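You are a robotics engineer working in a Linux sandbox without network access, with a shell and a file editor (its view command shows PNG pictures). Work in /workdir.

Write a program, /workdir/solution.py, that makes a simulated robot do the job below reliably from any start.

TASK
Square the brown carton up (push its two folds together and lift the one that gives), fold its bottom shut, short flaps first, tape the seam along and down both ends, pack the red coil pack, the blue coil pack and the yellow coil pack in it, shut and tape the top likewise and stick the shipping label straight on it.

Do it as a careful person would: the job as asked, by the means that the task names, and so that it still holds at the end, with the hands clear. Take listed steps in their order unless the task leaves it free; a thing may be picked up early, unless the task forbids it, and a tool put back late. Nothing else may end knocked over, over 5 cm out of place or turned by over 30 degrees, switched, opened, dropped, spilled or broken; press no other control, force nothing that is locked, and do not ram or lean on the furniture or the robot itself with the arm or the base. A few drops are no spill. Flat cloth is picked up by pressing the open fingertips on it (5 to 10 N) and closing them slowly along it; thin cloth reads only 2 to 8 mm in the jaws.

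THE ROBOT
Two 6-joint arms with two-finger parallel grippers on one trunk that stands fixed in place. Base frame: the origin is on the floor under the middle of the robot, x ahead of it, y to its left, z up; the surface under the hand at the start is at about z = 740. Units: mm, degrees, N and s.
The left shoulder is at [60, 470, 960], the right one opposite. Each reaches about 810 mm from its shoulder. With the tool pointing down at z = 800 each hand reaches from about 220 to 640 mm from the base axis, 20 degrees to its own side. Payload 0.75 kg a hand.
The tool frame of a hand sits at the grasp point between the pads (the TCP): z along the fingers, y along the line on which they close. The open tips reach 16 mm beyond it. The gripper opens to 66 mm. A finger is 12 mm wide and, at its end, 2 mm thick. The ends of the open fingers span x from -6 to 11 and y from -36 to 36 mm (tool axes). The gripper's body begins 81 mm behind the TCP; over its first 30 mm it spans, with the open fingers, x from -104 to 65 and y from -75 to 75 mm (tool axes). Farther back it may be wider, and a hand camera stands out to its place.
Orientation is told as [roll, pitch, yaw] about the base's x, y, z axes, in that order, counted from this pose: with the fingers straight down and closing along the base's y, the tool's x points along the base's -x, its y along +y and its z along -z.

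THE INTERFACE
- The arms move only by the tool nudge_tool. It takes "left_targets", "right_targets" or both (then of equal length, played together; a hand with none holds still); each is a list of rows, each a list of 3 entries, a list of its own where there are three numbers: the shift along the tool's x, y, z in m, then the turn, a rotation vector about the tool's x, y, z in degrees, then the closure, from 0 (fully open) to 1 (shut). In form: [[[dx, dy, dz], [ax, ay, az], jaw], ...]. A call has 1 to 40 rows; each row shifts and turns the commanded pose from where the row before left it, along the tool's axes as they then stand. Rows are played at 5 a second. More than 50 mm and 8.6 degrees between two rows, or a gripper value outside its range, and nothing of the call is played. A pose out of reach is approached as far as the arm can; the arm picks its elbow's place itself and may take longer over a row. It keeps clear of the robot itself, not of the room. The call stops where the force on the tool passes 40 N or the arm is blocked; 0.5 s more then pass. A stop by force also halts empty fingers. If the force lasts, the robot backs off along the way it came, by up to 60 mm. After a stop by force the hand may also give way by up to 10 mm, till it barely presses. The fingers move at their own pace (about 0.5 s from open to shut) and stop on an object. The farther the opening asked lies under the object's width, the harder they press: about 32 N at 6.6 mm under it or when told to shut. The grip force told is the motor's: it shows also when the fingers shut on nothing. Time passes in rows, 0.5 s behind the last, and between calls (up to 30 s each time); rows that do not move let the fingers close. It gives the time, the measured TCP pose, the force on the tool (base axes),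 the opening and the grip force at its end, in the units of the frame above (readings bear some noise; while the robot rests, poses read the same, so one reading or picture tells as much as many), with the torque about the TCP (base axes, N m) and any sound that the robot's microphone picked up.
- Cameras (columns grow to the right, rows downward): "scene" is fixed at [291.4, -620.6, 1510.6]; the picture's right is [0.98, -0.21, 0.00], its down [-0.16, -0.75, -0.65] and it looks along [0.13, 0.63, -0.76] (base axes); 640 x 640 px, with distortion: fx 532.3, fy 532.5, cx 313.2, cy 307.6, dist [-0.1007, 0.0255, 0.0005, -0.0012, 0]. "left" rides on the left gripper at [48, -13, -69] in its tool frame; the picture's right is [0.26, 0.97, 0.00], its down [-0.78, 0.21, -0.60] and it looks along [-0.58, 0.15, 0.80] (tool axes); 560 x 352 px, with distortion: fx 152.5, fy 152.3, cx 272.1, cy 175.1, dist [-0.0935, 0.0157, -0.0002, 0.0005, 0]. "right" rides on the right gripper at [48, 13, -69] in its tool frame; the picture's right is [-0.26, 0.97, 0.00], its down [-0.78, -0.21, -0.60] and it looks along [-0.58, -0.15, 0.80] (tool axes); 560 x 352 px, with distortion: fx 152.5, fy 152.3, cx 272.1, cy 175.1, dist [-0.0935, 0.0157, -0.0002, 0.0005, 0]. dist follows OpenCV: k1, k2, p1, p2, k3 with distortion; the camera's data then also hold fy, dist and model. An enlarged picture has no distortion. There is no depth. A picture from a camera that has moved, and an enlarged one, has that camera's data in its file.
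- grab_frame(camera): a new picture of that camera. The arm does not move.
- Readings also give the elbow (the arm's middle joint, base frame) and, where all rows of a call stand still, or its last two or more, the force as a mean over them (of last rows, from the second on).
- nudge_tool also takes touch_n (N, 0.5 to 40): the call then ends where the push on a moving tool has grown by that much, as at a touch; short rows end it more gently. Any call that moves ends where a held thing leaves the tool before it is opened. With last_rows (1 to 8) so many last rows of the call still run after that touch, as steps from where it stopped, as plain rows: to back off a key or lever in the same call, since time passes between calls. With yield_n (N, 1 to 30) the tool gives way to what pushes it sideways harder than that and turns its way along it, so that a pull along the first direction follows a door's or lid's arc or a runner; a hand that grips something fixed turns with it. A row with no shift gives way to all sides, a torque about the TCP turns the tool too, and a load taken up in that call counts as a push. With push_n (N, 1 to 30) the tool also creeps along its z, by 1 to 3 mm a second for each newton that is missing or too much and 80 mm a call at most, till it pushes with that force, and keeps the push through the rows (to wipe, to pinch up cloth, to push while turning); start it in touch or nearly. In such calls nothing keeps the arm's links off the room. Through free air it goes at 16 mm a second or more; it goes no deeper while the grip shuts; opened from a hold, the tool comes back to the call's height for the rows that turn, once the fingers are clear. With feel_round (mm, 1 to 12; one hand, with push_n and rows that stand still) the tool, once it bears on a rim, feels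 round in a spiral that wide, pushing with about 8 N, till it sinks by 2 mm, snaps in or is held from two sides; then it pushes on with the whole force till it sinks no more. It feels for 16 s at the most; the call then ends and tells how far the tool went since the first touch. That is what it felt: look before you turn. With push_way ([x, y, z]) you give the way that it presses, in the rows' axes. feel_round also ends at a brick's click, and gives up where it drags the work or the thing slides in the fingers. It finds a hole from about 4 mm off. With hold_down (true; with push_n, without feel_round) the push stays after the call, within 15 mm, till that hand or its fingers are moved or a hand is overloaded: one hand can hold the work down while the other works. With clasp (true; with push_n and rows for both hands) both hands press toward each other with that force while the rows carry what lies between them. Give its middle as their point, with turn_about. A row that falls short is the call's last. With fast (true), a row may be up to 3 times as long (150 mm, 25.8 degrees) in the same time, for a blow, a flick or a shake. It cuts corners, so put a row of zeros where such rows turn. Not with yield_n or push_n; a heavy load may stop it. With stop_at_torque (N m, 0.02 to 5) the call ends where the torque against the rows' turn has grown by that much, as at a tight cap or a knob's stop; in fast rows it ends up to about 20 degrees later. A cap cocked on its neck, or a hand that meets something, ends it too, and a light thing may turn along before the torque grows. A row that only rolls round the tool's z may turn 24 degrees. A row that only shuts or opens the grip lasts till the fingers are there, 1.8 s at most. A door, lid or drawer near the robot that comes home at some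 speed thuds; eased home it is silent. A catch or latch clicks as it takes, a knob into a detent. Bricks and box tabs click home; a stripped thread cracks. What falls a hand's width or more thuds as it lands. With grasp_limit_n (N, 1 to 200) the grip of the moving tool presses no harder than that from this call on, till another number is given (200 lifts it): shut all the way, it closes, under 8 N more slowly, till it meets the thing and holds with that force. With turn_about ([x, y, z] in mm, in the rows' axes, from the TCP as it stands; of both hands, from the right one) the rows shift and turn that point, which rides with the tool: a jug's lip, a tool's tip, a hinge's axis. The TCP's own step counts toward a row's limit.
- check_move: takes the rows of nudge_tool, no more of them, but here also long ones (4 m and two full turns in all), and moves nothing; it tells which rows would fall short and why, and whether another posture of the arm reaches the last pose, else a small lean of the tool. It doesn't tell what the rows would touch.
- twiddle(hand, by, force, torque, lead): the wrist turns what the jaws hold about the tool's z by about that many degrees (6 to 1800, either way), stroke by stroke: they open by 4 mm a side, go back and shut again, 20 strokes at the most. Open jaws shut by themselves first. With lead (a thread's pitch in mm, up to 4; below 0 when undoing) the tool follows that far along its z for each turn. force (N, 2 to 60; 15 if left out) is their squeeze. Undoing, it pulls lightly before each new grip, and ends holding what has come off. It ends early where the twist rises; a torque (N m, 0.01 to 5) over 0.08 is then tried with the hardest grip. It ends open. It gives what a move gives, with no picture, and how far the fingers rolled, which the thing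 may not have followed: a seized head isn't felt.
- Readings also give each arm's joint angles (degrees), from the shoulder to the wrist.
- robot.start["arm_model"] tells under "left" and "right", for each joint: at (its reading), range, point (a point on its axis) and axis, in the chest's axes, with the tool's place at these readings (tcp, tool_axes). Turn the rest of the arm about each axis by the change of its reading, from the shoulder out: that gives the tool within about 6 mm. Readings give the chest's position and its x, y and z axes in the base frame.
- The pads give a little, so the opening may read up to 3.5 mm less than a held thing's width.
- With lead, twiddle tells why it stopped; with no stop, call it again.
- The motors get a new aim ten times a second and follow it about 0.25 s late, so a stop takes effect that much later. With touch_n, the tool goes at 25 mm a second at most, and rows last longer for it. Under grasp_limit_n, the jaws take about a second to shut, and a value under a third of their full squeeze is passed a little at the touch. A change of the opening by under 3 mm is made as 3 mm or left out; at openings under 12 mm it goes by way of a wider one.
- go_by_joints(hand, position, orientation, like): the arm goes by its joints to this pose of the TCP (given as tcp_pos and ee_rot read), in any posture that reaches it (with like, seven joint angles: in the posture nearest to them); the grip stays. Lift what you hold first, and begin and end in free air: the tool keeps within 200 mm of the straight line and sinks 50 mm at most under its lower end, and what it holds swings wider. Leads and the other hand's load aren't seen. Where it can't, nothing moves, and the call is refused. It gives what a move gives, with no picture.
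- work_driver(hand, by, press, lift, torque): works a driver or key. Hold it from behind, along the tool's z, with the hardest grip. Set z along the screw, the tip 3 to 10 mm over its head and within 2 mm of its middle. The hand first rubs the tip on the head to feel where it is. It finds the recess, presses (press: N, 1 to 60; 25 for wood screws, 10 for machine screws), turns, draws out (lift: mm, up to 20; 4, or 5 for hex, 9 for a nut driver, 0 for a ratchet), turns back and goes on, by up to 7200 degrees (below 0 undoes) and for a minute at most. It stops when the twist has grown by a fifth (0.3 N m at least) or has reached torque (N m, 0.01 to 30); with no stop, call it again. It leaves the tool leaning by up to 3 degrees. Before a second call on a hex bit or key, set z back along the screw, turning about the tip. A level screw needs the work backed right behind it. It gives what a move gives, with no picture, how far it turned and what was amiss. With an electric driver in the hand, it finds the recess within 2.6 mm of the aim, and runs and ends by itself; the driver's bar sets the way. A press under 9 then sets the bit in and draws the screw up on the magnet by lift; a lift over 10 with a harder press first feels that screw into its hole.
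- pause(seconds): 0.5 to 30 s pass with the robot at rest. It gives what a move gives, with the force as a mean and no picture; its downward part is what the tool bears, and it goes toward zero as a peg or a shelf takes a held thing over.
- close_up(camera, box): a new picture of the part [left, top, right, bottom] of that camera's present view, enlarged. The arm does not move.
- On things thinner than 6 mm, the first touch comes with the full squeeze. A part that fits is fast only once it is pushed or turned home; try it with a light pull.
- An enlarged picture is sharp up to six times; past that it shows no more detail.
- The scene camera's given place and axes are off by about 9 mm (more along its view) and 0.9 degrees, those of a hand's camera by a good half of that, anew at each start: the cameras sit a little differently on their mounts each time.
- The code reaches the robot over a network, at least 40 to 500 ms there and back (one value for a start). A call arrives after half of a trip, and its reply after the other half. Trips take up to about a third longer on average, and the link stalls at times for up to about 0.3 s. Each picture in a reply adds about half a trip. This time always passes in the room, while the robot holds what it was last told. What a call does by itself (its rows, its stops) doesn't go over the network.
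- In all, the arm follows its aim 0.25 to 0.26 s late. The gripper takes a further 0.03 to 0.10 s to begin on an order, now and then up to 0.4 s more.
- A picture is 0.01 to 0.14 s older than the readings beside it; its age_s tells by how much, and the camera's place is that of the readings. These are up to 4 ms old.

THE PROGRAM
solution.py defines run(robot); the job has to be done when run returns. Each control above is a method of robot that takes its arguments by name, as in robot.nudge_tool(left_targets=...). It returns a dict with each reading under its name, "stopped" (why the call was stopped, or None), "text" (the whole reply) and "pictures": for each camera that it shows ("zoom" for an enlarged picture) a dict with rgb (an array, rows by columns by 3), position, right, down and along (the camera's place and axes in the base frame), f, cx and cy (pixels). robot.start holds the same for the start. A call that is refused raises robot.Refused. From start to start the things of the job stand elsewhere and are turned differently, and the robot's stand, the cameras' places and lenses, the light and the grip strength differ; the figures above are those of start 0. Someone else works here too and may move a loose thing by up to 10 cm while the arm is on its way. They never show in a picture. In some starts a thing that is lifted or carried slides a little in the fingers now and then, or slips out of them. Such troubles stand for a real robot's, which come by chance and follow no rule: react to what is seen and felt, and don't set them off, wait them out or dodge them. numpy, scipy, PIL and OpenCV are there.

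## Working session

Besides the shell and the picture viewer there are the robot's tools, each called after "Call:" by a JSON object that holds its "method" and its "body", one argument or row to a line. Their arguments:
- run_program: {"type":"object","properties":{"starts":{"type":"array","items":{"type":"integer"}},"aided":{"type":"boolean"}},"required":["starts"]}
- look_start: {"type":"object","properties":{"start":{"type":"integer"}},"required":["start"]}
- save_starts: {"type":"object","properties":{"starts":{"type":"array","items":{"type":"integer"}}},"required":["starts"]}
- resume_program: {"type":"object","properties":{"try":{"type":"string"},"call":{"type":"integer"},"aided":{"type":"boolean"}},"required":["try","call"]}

Start 0 reads:
time: 0.0
left_tcp_pos: [324.7, 141.9, 1009.0]
left_ee_rot: [0.6, 0.4, -0.1]
left_ft_force: [-0.1, 0.3, 0.2]
left_torque: [-0.05, 0.0, -0.02]
left_gripper_width: 66.0
left_finger_force: 0.1
left_joint angles: [51.1, 13.1, 0.0, 82.7, 0.0, 85.0, 51.0]
left_elbow: [139.1, 372.0, 1239.0]
right_tcp_pos: [333.1, -120.5, 1040.6]
right_ee_rot: [-0.6, 0.5, 0.0]
right_ft_force: [0.2, -0.1, 0.2]
right_torque: [0.04, -0.02, -0.01]
right_gripper_width: 66.0
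right_finger_force: 0.1
right_joint angles: [52.0, 17.4, 0.0, 70.4, 0.1, 93.0, 51.9]
right_elbow: [150.1, -355.0, 1228.1]
chest position: [0.1, -0.1, 959.9]
chest axes: [[1.0, 0.0, 0.0], [0.0, 1.0, 0.0], [0.0, 0.0, 1.0]]
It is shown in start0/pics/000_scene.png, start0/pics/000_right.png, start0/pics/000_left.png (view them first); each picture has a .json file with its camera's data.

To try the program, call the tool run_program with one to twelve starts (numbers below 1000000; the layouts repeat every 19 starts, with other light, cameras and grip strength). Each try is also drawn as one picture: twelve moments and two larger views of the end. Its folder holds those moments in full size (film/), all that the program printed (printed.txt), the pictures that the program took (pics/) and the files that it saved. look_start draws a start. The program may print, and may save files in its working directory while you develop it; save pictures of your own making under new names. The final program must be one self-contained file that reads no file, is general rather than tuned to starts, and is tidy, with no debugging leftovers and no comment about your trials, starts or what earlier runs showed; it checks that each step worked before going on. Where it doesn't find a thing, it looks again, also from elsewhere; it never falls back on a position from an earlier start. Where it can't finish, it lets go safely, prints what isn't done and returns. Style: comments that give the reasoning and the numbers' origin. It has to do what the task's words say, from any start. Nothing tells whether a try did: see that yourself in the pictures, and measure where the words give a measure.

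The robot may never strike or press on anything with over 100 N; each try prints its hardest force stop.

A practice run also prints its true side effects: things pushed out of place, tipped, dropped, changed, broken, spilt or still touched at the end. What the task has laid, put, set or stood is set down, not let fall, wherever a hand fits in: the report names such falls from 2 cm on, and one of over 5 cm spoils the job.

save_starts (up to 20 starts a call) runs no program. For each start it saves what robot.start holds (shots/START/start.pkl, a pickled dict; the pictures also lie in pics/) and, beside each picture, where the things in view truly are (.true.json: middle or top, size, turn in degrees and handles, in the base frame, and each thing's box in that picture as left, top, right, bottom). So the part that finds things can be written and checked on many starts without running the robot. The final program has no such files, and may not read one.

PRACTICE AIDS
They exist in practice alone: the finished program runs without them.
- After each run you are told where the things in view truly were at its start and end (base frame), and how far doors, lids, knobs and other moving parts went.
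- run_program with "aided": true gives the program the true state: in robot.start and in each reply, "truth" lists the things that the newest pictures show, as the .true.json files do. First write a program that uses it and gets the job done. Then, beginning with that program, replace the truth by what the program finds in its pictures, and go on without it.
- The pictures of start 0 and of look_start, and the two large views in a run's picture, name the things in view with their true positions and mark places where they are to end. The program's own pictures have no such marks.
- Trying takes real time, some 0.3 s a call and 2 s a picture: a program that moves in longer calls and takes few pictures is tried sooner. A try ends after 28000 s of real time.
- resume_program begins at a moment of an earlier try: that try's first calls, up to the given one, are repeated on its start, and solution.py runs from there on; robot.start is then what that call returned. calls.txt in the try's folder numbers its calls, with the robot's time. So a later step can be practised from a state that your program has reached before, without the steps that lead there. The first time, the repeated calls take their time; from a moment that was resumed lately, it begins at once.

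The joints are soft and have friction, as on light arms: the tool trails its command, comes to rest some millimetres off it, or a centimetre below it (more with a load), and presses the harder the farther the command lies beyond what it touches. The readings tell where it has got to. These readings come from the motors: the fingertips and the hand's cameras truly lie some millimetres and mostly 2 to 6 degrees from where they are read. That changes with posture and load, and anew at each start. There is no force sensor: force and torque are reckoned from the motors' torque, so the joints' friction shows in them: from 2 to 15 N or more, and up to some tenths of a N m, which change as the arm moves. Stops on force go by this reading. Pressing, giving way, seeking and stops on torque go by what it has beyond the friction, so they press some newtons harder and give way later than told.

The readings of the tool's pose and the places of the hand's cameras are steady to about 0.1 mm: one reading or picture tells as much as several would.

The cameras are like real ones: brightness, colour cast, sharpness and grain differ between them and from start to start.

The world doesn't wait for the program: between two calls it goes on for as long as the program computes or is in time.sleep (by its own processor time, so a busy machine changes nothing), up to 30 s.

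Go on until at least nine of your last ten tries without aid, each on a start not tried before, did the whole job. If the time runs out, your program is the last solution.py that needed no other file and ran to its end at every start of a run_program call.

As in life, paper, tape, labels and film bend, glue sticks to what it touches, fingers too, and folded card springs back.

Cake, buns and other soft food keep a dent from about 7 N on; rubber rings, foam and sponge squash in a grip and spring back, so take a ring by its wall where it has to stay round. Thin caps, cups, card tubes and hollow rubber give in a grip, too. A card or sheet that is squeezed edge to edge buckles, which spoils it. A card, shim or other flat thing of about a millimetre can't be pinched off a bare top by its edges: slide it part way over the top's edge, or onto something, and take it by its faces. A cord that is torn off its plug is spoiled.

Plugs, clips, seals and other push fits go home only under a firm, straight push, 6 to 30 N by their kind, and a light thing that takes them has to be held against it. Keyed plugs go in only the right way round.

```bash
cd /workdir; ls -laR . | head -100; nproc; free -g; python3 --version
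```

```text
.:
total 16
drwxr-xr-x  4 agent agent 4096 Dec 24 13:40 .
drwxr-xr-x 22 root  root  4096 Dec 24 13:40 ..
drwxr-xr-x  2 agent agent 4096 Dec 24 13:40 pics
drwxr-xr-x  3 agent agent 4096 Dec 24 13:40 start0

./pics:
total 8
drwxr-xr-x 2 agent agent 4096 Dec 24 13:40 .
drwxr-xr-x 4 agent agent 4096 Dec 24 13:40 ..

./start0:
total 12
drwxr-xr-x 3 agent agent 4096 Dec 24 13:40 .
drwxr-xr-x 4 agent agent 4096 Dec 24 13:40 ..
drwxr-xr-x 2 agent agent 4096 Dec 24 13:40 pics

./start0/pics:
total 1184
drwxr-xr-x 2 agent agent   4096 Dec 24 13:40 .
drwxr-xr-x 3 agent agent   4096 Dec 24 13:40 ..
-rw-r--r-- 1 agent agent    274 Jan  1  1970 000_left.json
-rw-r--r-- 1 agent agent 322561 Jan  1  1970 000_left.png
-rw-r--r-- 1 agent agent    275 Jan  1  1970 000_right.json
-rw-r--r-- 1 agent agent 302937 Jan  1  1970 000_right.png
-rw-r--r-- 1 agent agent    275 Jan  1  1970 000_scene.json
-rw-r--r-- 1 agent agent 564009 Jan  1  1970 000_scene.png
2
               total        used        free      shared  buff/cache   available
Mem:               3           0           3           0           0           3
Swap:              0           0           0
Python 3.13.15
```

View /workdir/start0/pics/000_scene.png

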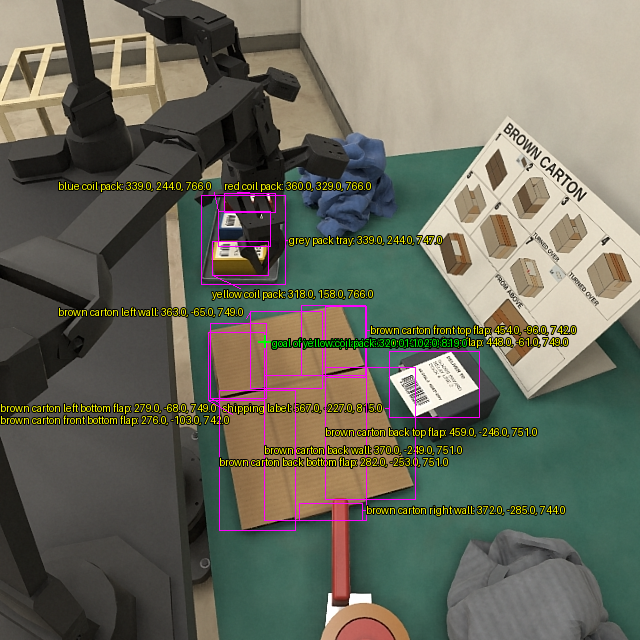

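View /workdir/start0/pics/000_right.png

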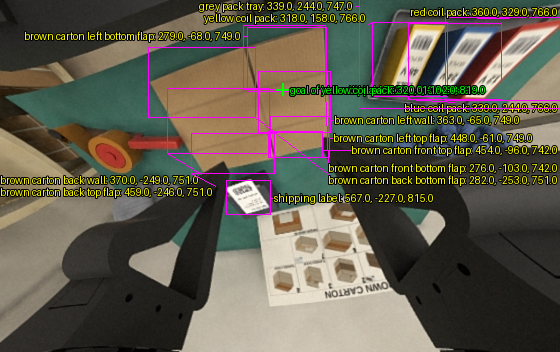

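View /workdir/start0/pics/000_left.png

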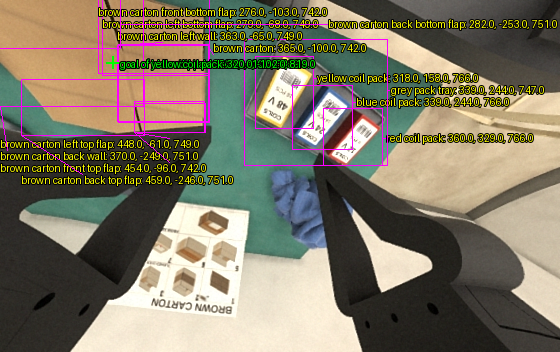

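Call:
{"method": "save_starts", "body": {
  "starts": [0,1,2,3,4,5,6,7,8,9,10,11,12,13,14,15,16,17,18]
}}

```text
shots/0: start.pkl, pics/000_scene.true.json, pics/000_right.true.json, pics/000_left.true.json
shots/1: start.pkl, pics/000_scene.true.json, pics/000_right.true.json, pics/000_left.true.json
shots/2: start.pkl, pics/000_scene.true.json, pics/000_right.true.json, pics/000_left.true.json
shots/3: start.pkl, pics/000_scene.true.json, pics/000_right.true.json, pics/000_left.true.json
shots/4: start.pkl, pics/000_scene.true.json, pics/000_right.true.json, pics/000_left.true.json
shots/5: start.pkl, pics/000_scene.true.json, pics/000_right.true.json, pics/000_left.true.json
shots/6: start.pkl, pics/000_scene.true.json, pics/000_right.true.json, pics/000_left.true.json
shots/7: start.pkl, pics/000_scene.true.json, pics/000_right.true.json, pics/000_left.true.json
shots/8: start.pkl, pics/000_scene.true.json, pics/000_right.true.json, pics/000_left.true.json
shots/9: start.pkl, pics/000_scene.true.json, pics/000_right.true.json, pics/000_left.true.json
shots/10: start.pkl, pics/000_scene.true.json, pics/000_right.true.json, pics/000_left.true.json
shots/11: start.pkl, pics/000_scene.true.json, pics/000_right.true.json, pics/000_left.true.json
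shots/12: start.pkl, pics/000_scene.true.json, pics/000_right.true.json, pics/000_left.true.json
shots/13: start.pkl, pics/000_scene.true.json, pics/000_right.true.json, pics/000_left.true.json
shots/14: start.pkl, pics/000_scene.true.json, pics/000_right.true.json, pics/000_left.true.json
shots/15: start.pkl, pics/000_scene.true.json, pics/000_right.true.json, pics/000_left.true.json
shots/16: start.pkl, pics/000_scene.true.json, pics/000_right.true.json, pics/000_left.true.json
shots/17: start.pkl, pics/000_scene.true.json, pics/000_right.true.json, pics/000_left.true.json
shots/18: start.pkl, pics/000_scene.true.json, pics/000_right.true.json, pics/000_left.true.json
```

```bash
cd /workdir; cat start0/pics/*.json; pip list 2>/dev/null
```

```text
{"position": [277.8, 128.9, 1078.5], "right": [-0.2568, 0.9664, 0.0113], "down": [0.7801, 0.2003, 0.5927], "along": [0.5706, 0.161, -0.8053], "f": 152.5, "cx": 272.1, "cy": 175.1, "fy": 152.3, "dist": [-0.0935, 0.0157, -0.0002, 0.0005, 0], "model": "radial", "age_s": 0.105}{"position": [285.3, -107.0, 1109.5], "right": [0.2533, 0.9673, -0.0124], "down": [0.7817, -0.1972, 0.5918], "along": [0.57, -0.1596, -0.806], "f": 152.5, "cx": 272.1, "cy": 175.1, "fy": 152.3, "dist": [-0.0935, 0.0157, -0.0002, 0.0005, 0], "model": "radial", "age_s": 0.097}{"position": [291.4, -620.6, 1510.6], "right": [0.9787, -0.2054, 0.0], "down": [-0.1569, -0.7477, -0.6452], "along": [0.1325, 0.6314, -0.764], "f": 532.3, "cx": 313.2, "cy": 307.6, "fy": 532.5, "dist": [-0.1007, 0.0255, 0.0005, -0.0012, 0], "model": "radial", "age_s": 0.099}
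```

```bash
cd /workdir; ls -R shots/0; cat shots/0/pics/000_scene.true.json; echo; python3 -c "
import pickle
d=pickle.load(open('shots/0/start.pkl','rb'))
for k,v in d.items():
    if k=='pictures':
        for c,p in v.items(): print(c,{a:(b if a!='rgb' else b.shape) for a,b in p.items()})
    else: print(k,':',v)
"; python3 -c "import cv2,scipy,numpy,PIL; print(cv2.__version__,scipy.__version__,numpy.__version__,PIL.__version__)"; python3 -c "import matplotlib"; python3 -c "import mujoco"; which gcc g++
```

```text
shots/0:
pics
start.pkl

shots/0/pics:
000_left.json
000_left.png
000_left.true.json
000_right.json
000_right.png
000_right.true.json
000_scene.json
000_scene.png
000_scene.true.json
{"time_s": 0.0, "things": [{"name": "brown carton", "centre": [365.0, -100.0, 742.0], "size": [220.0, 101.0, 4.0], "yaw": -88.0, "tilt": 0, "foot_top_z": [740.0, 744.0]}, {"name": "red coil pack", "centre": [360.0, 329.0, 766.0], "size": [54.0, 104.0, 44.0], "yaw": -102.0, "tilt": 0, "foot_top_z": [744.0, 788.0], "box": [224, 193, 275, 212]}, {"name": "brown carton inside", "top": [320.0, -102.0, 819.0], "size": [208.0, 138.0], "yaw": -88.0}, {"name": "blue coil pack", "centre": [339.0, 244.0, 766.0], "size": [54.0, 104.0, 44.0], "yaw": -105.0, "tilt": 0, "foot_top_z": [744.0, 788.0], "box": [218, 211, 270, 246]}, {"name": "yellow coil pack", "centre": [318.0, 158.0, 766.0], "size": [54.0, 104.0, 44.0], "yaw": -102.0, "tilt": 0, "foot_top_z": [744.0, 788.0], "box": [212, 241, 268, 275]}, {"name": "shipping label", "centre": [567.0, -227.0, 815.0], "size": [76.0, 114.0, 0.0], "yaw": -78.0, "tilt": 0, "foot_top_z": [814.0, 816.0], "box": [389, 351, 479, 417]}, {"name": "grey pack tray", "centre": [339.0, 244.0, 747.0], "size": [270.0, 150.0, 14.0], "yaw": -104.0, "tilt": 0, "foot_top_z":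 [740.0, 754.0], "box": [201, 195, 285, 284]}, {"name": "brown carton left wall", "centre": [363.0, -65.0, 749.0], "moves": "turns", "axis": [-1.0, -0.04, 0.0], "pivot": [366.0, -140.0, 749.0], "now": 2.0, "shut_open": [90.0, 0.0], "box": [250, 311, 322, 388]}, {"name": "brown carton left bottom flap", "centre": [279.0, -68.0, 749.0], "handles": [[250.0, -93.0, 750.0]], "moves": "turns", "axis": [0.04, -1.0, 0.03], "pivot": [317.0, -66.0, 749.0], "now": 0.0, "shut_open": [90.0, 0.0], "box": [210, 323, 266, 398]}, {"name": "brown carton front bottom flap", "centre": [276.0, -103.0, 742.0], "handles": [[245.0, -68.0, 742.0]], "moves": "turns", "axis": [-0.04, 1.0, 0.0], "pivot": [314.0, -102.0, 742.0], "now": 0.0, "shut_open": [90.0, 0.0], "box": [208, 332, 264, 400]}, {"name": "brown carton left top flap", "centre": [448.0, -61.0, 749.0], "handles": [[478.0, -60.0, 749.0]], "moves": "turns", "axis": [-0.04, 1.0, -0.03], "pivot": [410.0, -63.0, 749.0], "now": 0.0, "shut_open": [90.0, 0.0], "box": [301, 305, 365, 375]}, {"name": "brown carton back wall", "centre": [370.0, -249.0, 751.0], "moves": "turns", "axis": [-1.0, -0.04, 0.0], "pivot": [374.0, -359.0, 748.0], "now": 178.0, "shut_open": [90.0, 0.0], "box": [264, 375, 366, 520]}, {"name": "brown carton front top flap", "centre": [454.0, -96.0, 742.0], "handles": [[483.0, -95.0, 742.0]], "moves": "turns", "axis": [0.04, -1.0, 0.0], "pivot": [415.0, -98.0, 742.0], "now": 0.0, "shut_open": [90.0, 0.0], "box": [325, 306, 366, 377]}, {"name": "brown carton back bottom flap", "centre": [282.0, -253.0, 751.0], "handles": [[253.0, -290.0, 751.0]], "moves": "turns", "axis": [0.04, -1.0, 0.0], "pivot": [320.0, -251.0, 751.0], "now": 0.0, "shut_open": [90.0, 0.0], "box": [219, 390, 295, 530]}, {"name": "brown carton back top flap",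 "centre": [459.0, -246.0, 751.0], "handles": [[489.0, -245.0, 751.0]], "moves": "turns", "axis": [-0.04, 1.0, 0.0], "pivot": [421.0, -248.0, 751.0], "now": 0.0, "shut_open": [90.0, 0.0], "box": [325, 367, 415, 499]}, {"name": "brown carton right wall", "centre": [372.0, -285.0, 744.0], "moves": "turns", "axis": [-1.0, -0.04, 0.0], "pivot": [369.0, -210.0, 743.0], "now": 2.0, "shut_open": [90.0, 0.0], "box": [299, 503, 362, 520]}]}
stopped : None
text : time: 0.0
left_tcp_pos: [324.7, 141.9, 1009.0]
left_ee_rot: [0.6, 0.4, -0.1]
left_ft_force: [-0.1, 0.3, 0.2]
left_torque: [-0.05, 0.0, -0.02]
left_gripper_width: 66.0
left_finger_force: 0.1
left_joint angles: [51.1, 13.1, 0.0, 82.7, 0.0, 85.0, 51.0]
left_elbow: [139.1, 372.0, 1239.0]
right_tcp_pos: [333.1, -120.5, 1040.6]
right_ee_rot: [-0.6, 0.5, 0.0]
right_ft_force: [0.2, -0.1, 0.2]
right_torque: [0.04, -0.02, -0.01]
right_gripper_width: 66.0
right_finger_force: 0.1
right_joint angles: [52.0, 17.4, 0.0, 70.4, 0.1, 93.0, 51.9]
right_elbow: [150.1, -355.0, 1228.1]
chest position: [0.1, -0.1, 959.9]
chest axes: [[1.0, 0.0, 0.0], [0.0, 1.0, 0.0], [0.0, 0.0, 1.0]]
time : 0.0
left_tcp_pos : [324.7, 141.9, 1009.0]
left_ee_rot : [0.6, 0.4, -0.1]
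left_ft_force : [-0.1, 0.3, 0.2]
left_torque : [-0.05, 0.0, -0.02]
left_gripper_width : 66.0
left_finger_force : 0.1
left_joint angles : [51.1, 13.1, 0.0, 82.7, 0.0, 85.0, 51.0]
left_elbow : [139.1, 372.0, 1239.0]
right_tcp_pos : [333.1, -120.5, 1040.6]
right_ee_rot : [-0.6, 0.5, 0.0]
right_ft_force : [0.2, -0.1, 0.2]
right_torque : [0.04, -0.02, -0.01]
right_gripper_width : 66.0
right_finger_force : 0.1
right_joint angles : [52.0, 17.4, 0.0, 70.4, 0.1, 93.0, 51.9]
right_elbow : [150.1, -355.0, 1228.1]
chest position : [0.1, -0.1, 959.9]
chest axes : [[1.0, 0.0, 0.0], [0.0, 1.0, 0.0], [0.0, 0.0, 1.0]]
scene {'position': array([ 291.4, -620.6, 1510.6]), 'right': array([ 0.9787, -0.2054,  0.    ]), 'down': array([-0.1569, -0.7477, -0.6452]), 'along': array([ 0.1325,  0.6314, -0.764 ]), 'f': 532.3, 'cx': 313.2, 'cy': 307.6, 'fy': 532.5, 'dist': array([-0.1007,  0.0255,  0.0005, -0.0012,  0.    ]), 'model': 'radial', 'age_s': 0.099, 'rgb': (640, 640, 3)}
right {'position': array([ 285.3, -107. , 1109.5]), 'right': array([ 0.2533,  0.9673, -0.0124]), 'down': array([ 0.7817, -0.1972,  0.5918]), 'along': array([ 0.57  , -0.1596, -0.806 ]), 'f': 152.5, 'cx': 272.1, 'cy': 175.1, 'fy': 152.3, 'dist': array([-0.0935,  0.0157, -0.0002,  0.0005,  0.    ]), 'model': 'radial', 'age_s': 0.097, 'rgb': (352, 560, 3)}
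left {'position': array([ 277.8,  128.9, 1078.5]), 'right': array([-0.2568,  0.9664,  0.0113]), 'down': array([0.7801, 0.2003, 0.5927]), 'along': array([ 0.5706,  0.161 , -0.8053]), 'f': 152.5, 'cx': 272.1, 'cy': 175.1, 'fy': 152.3, 'dist': array([-0.0935,  0.0157, -0.0002,  0.0005,  0.    ]), 'model': 'radial', 'age_s': 0.105, 'rgb': (352, 560, 3)}
arm_model : {'left': {'at': [51.13, 13.07, 0.0, 82.66, -0.01, 85.02, 51.01], 'range': [[-175.0, 175.0], [-104.0, 70.0], [0.0, 0.0], [2.0, 178.0], [-175.0, 175.0], [-105.0, 126.0], [-175.0, 175.0]], 'point': [[60.0, 470.0, -48.1], [60.0, 470.0, 0.0], [60.0, 470.0, 0.0], [139.0, 372.0, 278.8], [263.9, 217.1, 258.8], [326.3, 139.6, 248.8], [325.5, 140.7, 144.1]], 'axis': [[0.0, 0.0, -1.0], [0.7786, 0.6276, 0.0], [0.0, 0.0, 0.0], [0.7786, 0.6276, 0.0], [-0.6244, 0.7747, 0.0998], [0.7786, 0.6276, 0.0001], [0.0082, -0.0103, 0.9999]], 'slides': [False, False, False, False, False, False, False], 'tcp': [324.8, 141.7, 49.1], 'tool_axes': [[-1.0, 0.0012, 0.0074], [0.0013, 0.9999, 0.0103], [-0.0074, 0.0103, -0.9999]]}, 'right': {'at': [51.97, 17.4, 0.0, 70.36, 0.08, 93.05, 51.89], 'range': [[-175.0, 175.0], [-104.0, 70.0], [0.0, 0.0], [2.0, 178.0], [-175.0, 175.0], [-105.0, 126.0], [-175.0, 175.0]], 'point': [[60.0, -470.0, -48.0], [60.0, -470.0, 0.0], [60.0, -470.0, 0.0], [150.3, -354.6, 268.5], [273.4, -197.2, 276.3], [334.9, -118.5, 280.2], [333.9, -119.5, 175.5]], 'axis': [[0.0, 0.0, 1.0], [-0.7877, 0.616, 0.0], [0.0, 0.0, 0.0], [-0.7877, 0.616, 0.0], [0.6156, 0.7871, 0.0391], [-0.7878, 0.616, 0.0014], [-0.0098, -0.0102, -0.9999]], 'slides': [False, False, False, False, False, False, False], 'tcp': [333.1, -120.5, 80.5], 'tool_axes': [[-1.0, -0.0006, 0.009], [-0.0007, 0.9999, -0.0102], [-0.009, -0.0102, -0.9999]]}}
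4.12.0 1.16.1 2.3.5 12.3.0Traceback (most recent call last):
  File "<string>", line 1, in <module>
    import matplotlib
ModuleNotFoundError: No module named 'matplotlib'
which: no gcc in (/usr/local/sbin:/usr/local/bin:/usr/sbin:/usr/bin:/sbin:/bin)
which: no g++ in (/usr/local/sbin:/usr/local/bin:/usr/sbin:/usr/bin:/sbin:/bin)
```

View /workdir/shots/0/pics/000_scene.png

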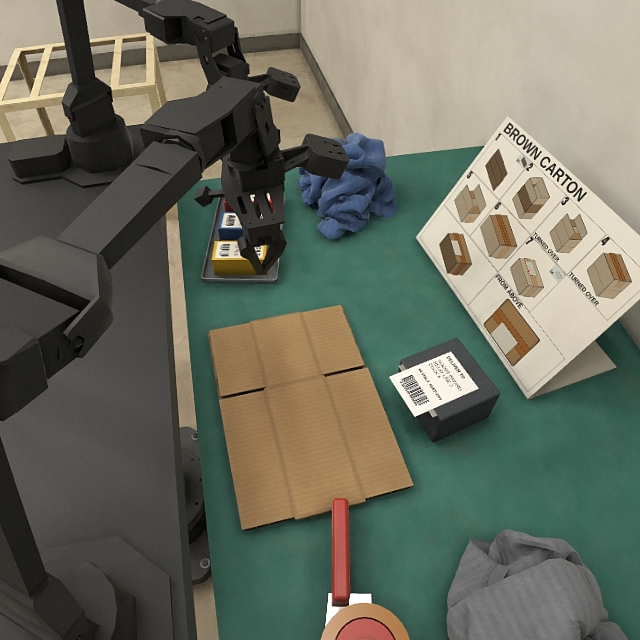

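```bash
cd /workdir; mkdir -p tmp; python3 -c "
from PIL import Image, ImageDraw
for k,rng in enumerate([range(1,7),range(7,13),range(13,19)]):
    W=Image.new('RGB',(640*3,640*2))
    for j,i in enumerate(rng):
        im=Image.open(f'shots/{i}/pics/000_scene.png').convert('RGB'); ImageDraw.Draw(im).text((5,5),str(i),fill='red'); W.paste(im,(640*(j%3),640*(j//3)))
    W.save(f'tmp/all{k}.png')
"
python3 -c "
import json
for i in range(19):
    T={}
    for c in ['scene','left','right']:
        for t in json.load(open(f'/workdir/shots/{i}/pics/000_{c}.true.json'))['things']: T[t['name']]=t
    print(i)
    for n,t in T.items():
        if 'moves' not in t: print('    ',n,t.get('centre',t.get('top')),t['size'],t['yaw'])
"
```

```text
0
     brown carton [365.0, -100.0, 742.0] [220.0, 101.0, 4.0] -88.0
     red coil pack [360.0, 329.0, 766.0] [54.0, 104.0, 44.0] -102.0
     brown carton inside [320.0, -102.0, 819.0] [208.0, 138.0] -88.0
     blue coil pack [339.0, 244.0, 766.0] [54.0, 104.0, 44.0] -105.0
     yellow coil pack [318.0, 158.0, 766.0] [54.0, 104.0, 44.0] -102.0
     shipping label [567.0, -227.0, 815.0] [76.0, 114.0, 0.0] -78.0
     grey pack tray [339.0, 244.0, 747.0] [270.0, 150.0, 14.0] -104.0
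1
     brown carton [397.0, -78.0, 742.0] [220.0, 101.0, 4.0] -102.0
     red coil pack [388.0, 315.0, 766.0] [54.0, 104.0, 44.0] -95.0
     brown carton inside [354.0, -69.0, 818.0] [208.0, 138.0] -102.0
     blue coil pack [378.0, 228.0, 766.0] [54.0, 104.0, 44.0] -98.0
     yellow coil pack [367.0, 141.0, 766.0] [54.0, 104.0, 44.0] -95.0
     shipping label [640.0, -225.0, 815.0] [76.0, 114.0, 0.0] -85.0
     grey pack tray [378.0, 228.0, 747.0] [270.0, 150.0, 14.0] -97.0
     label feeder [666.0, -223.0, 777.0] [120.0, 118.0, 75.0] -85.0
2
     brown carton [417.0, -138.0, 742.0] [220.0, 101.0, 4.0] -84.0
     red coil pack [437.0, 259.0, 766.0] [54.0, 104.0, 44.0] -105.0
     brown carton inside [373.0, -143.0, 818.0] [208.0, 138.0] -84.0
     blue coil pack [412.0, 174.0, 766.0] [54.0, 104.0, 44.0] -107.0
     yellow coil pack [387.0, 90.0, 766.0] [54.0, 104.0, 44.0] -104.0
     shipping label [619.0, -282.0, 815.0] [76.0, 114.0, 0.0] -62.0
     grey pack tray [412.0, 174.0, 747.0] [270.0, 150.0, 14.0] -106.0
3
     red coil pack [395.0, 283.0, 766.0] [54.0, 104.0, 44.0] -102.0
     brown carton inside [404.0, -73.0, 818.0] [208.0, 138.0] -113.0
     blue coil pack [375.0, 197.0, 766.0] [54.0, 104.0, 44.0] -104.0
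     yellow coil pack [354.0, 112.0, 766.0] [54.0, 104.0, 44.0] -101.0
     shipping label [590.0, -368.0, 815.0] [76.0, 114.0, 0.0] -100.0
     grey pack tray [375.0, 197.0, 747.0] [270.0, 150.0, 14.0] -103.0
4
     brown carton [319.0, -75.0, 742.0] [220.0, 101.0, 4.0] -90.0
     red coil pack [311.0, 320.0, 766.0] [54.0, 104.0, 44.0] -86.0
     brown carton inside [274.0, -75.0, 818.0] [208.0, 138.0] -90.0
     blue coil pack [314.0, 232.0, 766.0] [54.0, 104.0, 44.0] -89.0
     yellow coil pack [317.0, 144.0, 766.0] [54.0, 104.0, 44.0] -86.0
     shipping label [533.0, -285.0, 815.0] [76.0, 114.0, 0.0] -90.0
     grey pack tray [314.0, 232.0, 747.0] [270.0, 150.0, 14.0] -88.0Traceback (most recent call last):
  File "<string>", line 9, in <module>
    if 'moves' not in t: print('    ',n,t.get('centre',t.get('top')),t['size'],t['yaw'])
                                                                     ~^^^^^^^^
KeyError: 'size'
```

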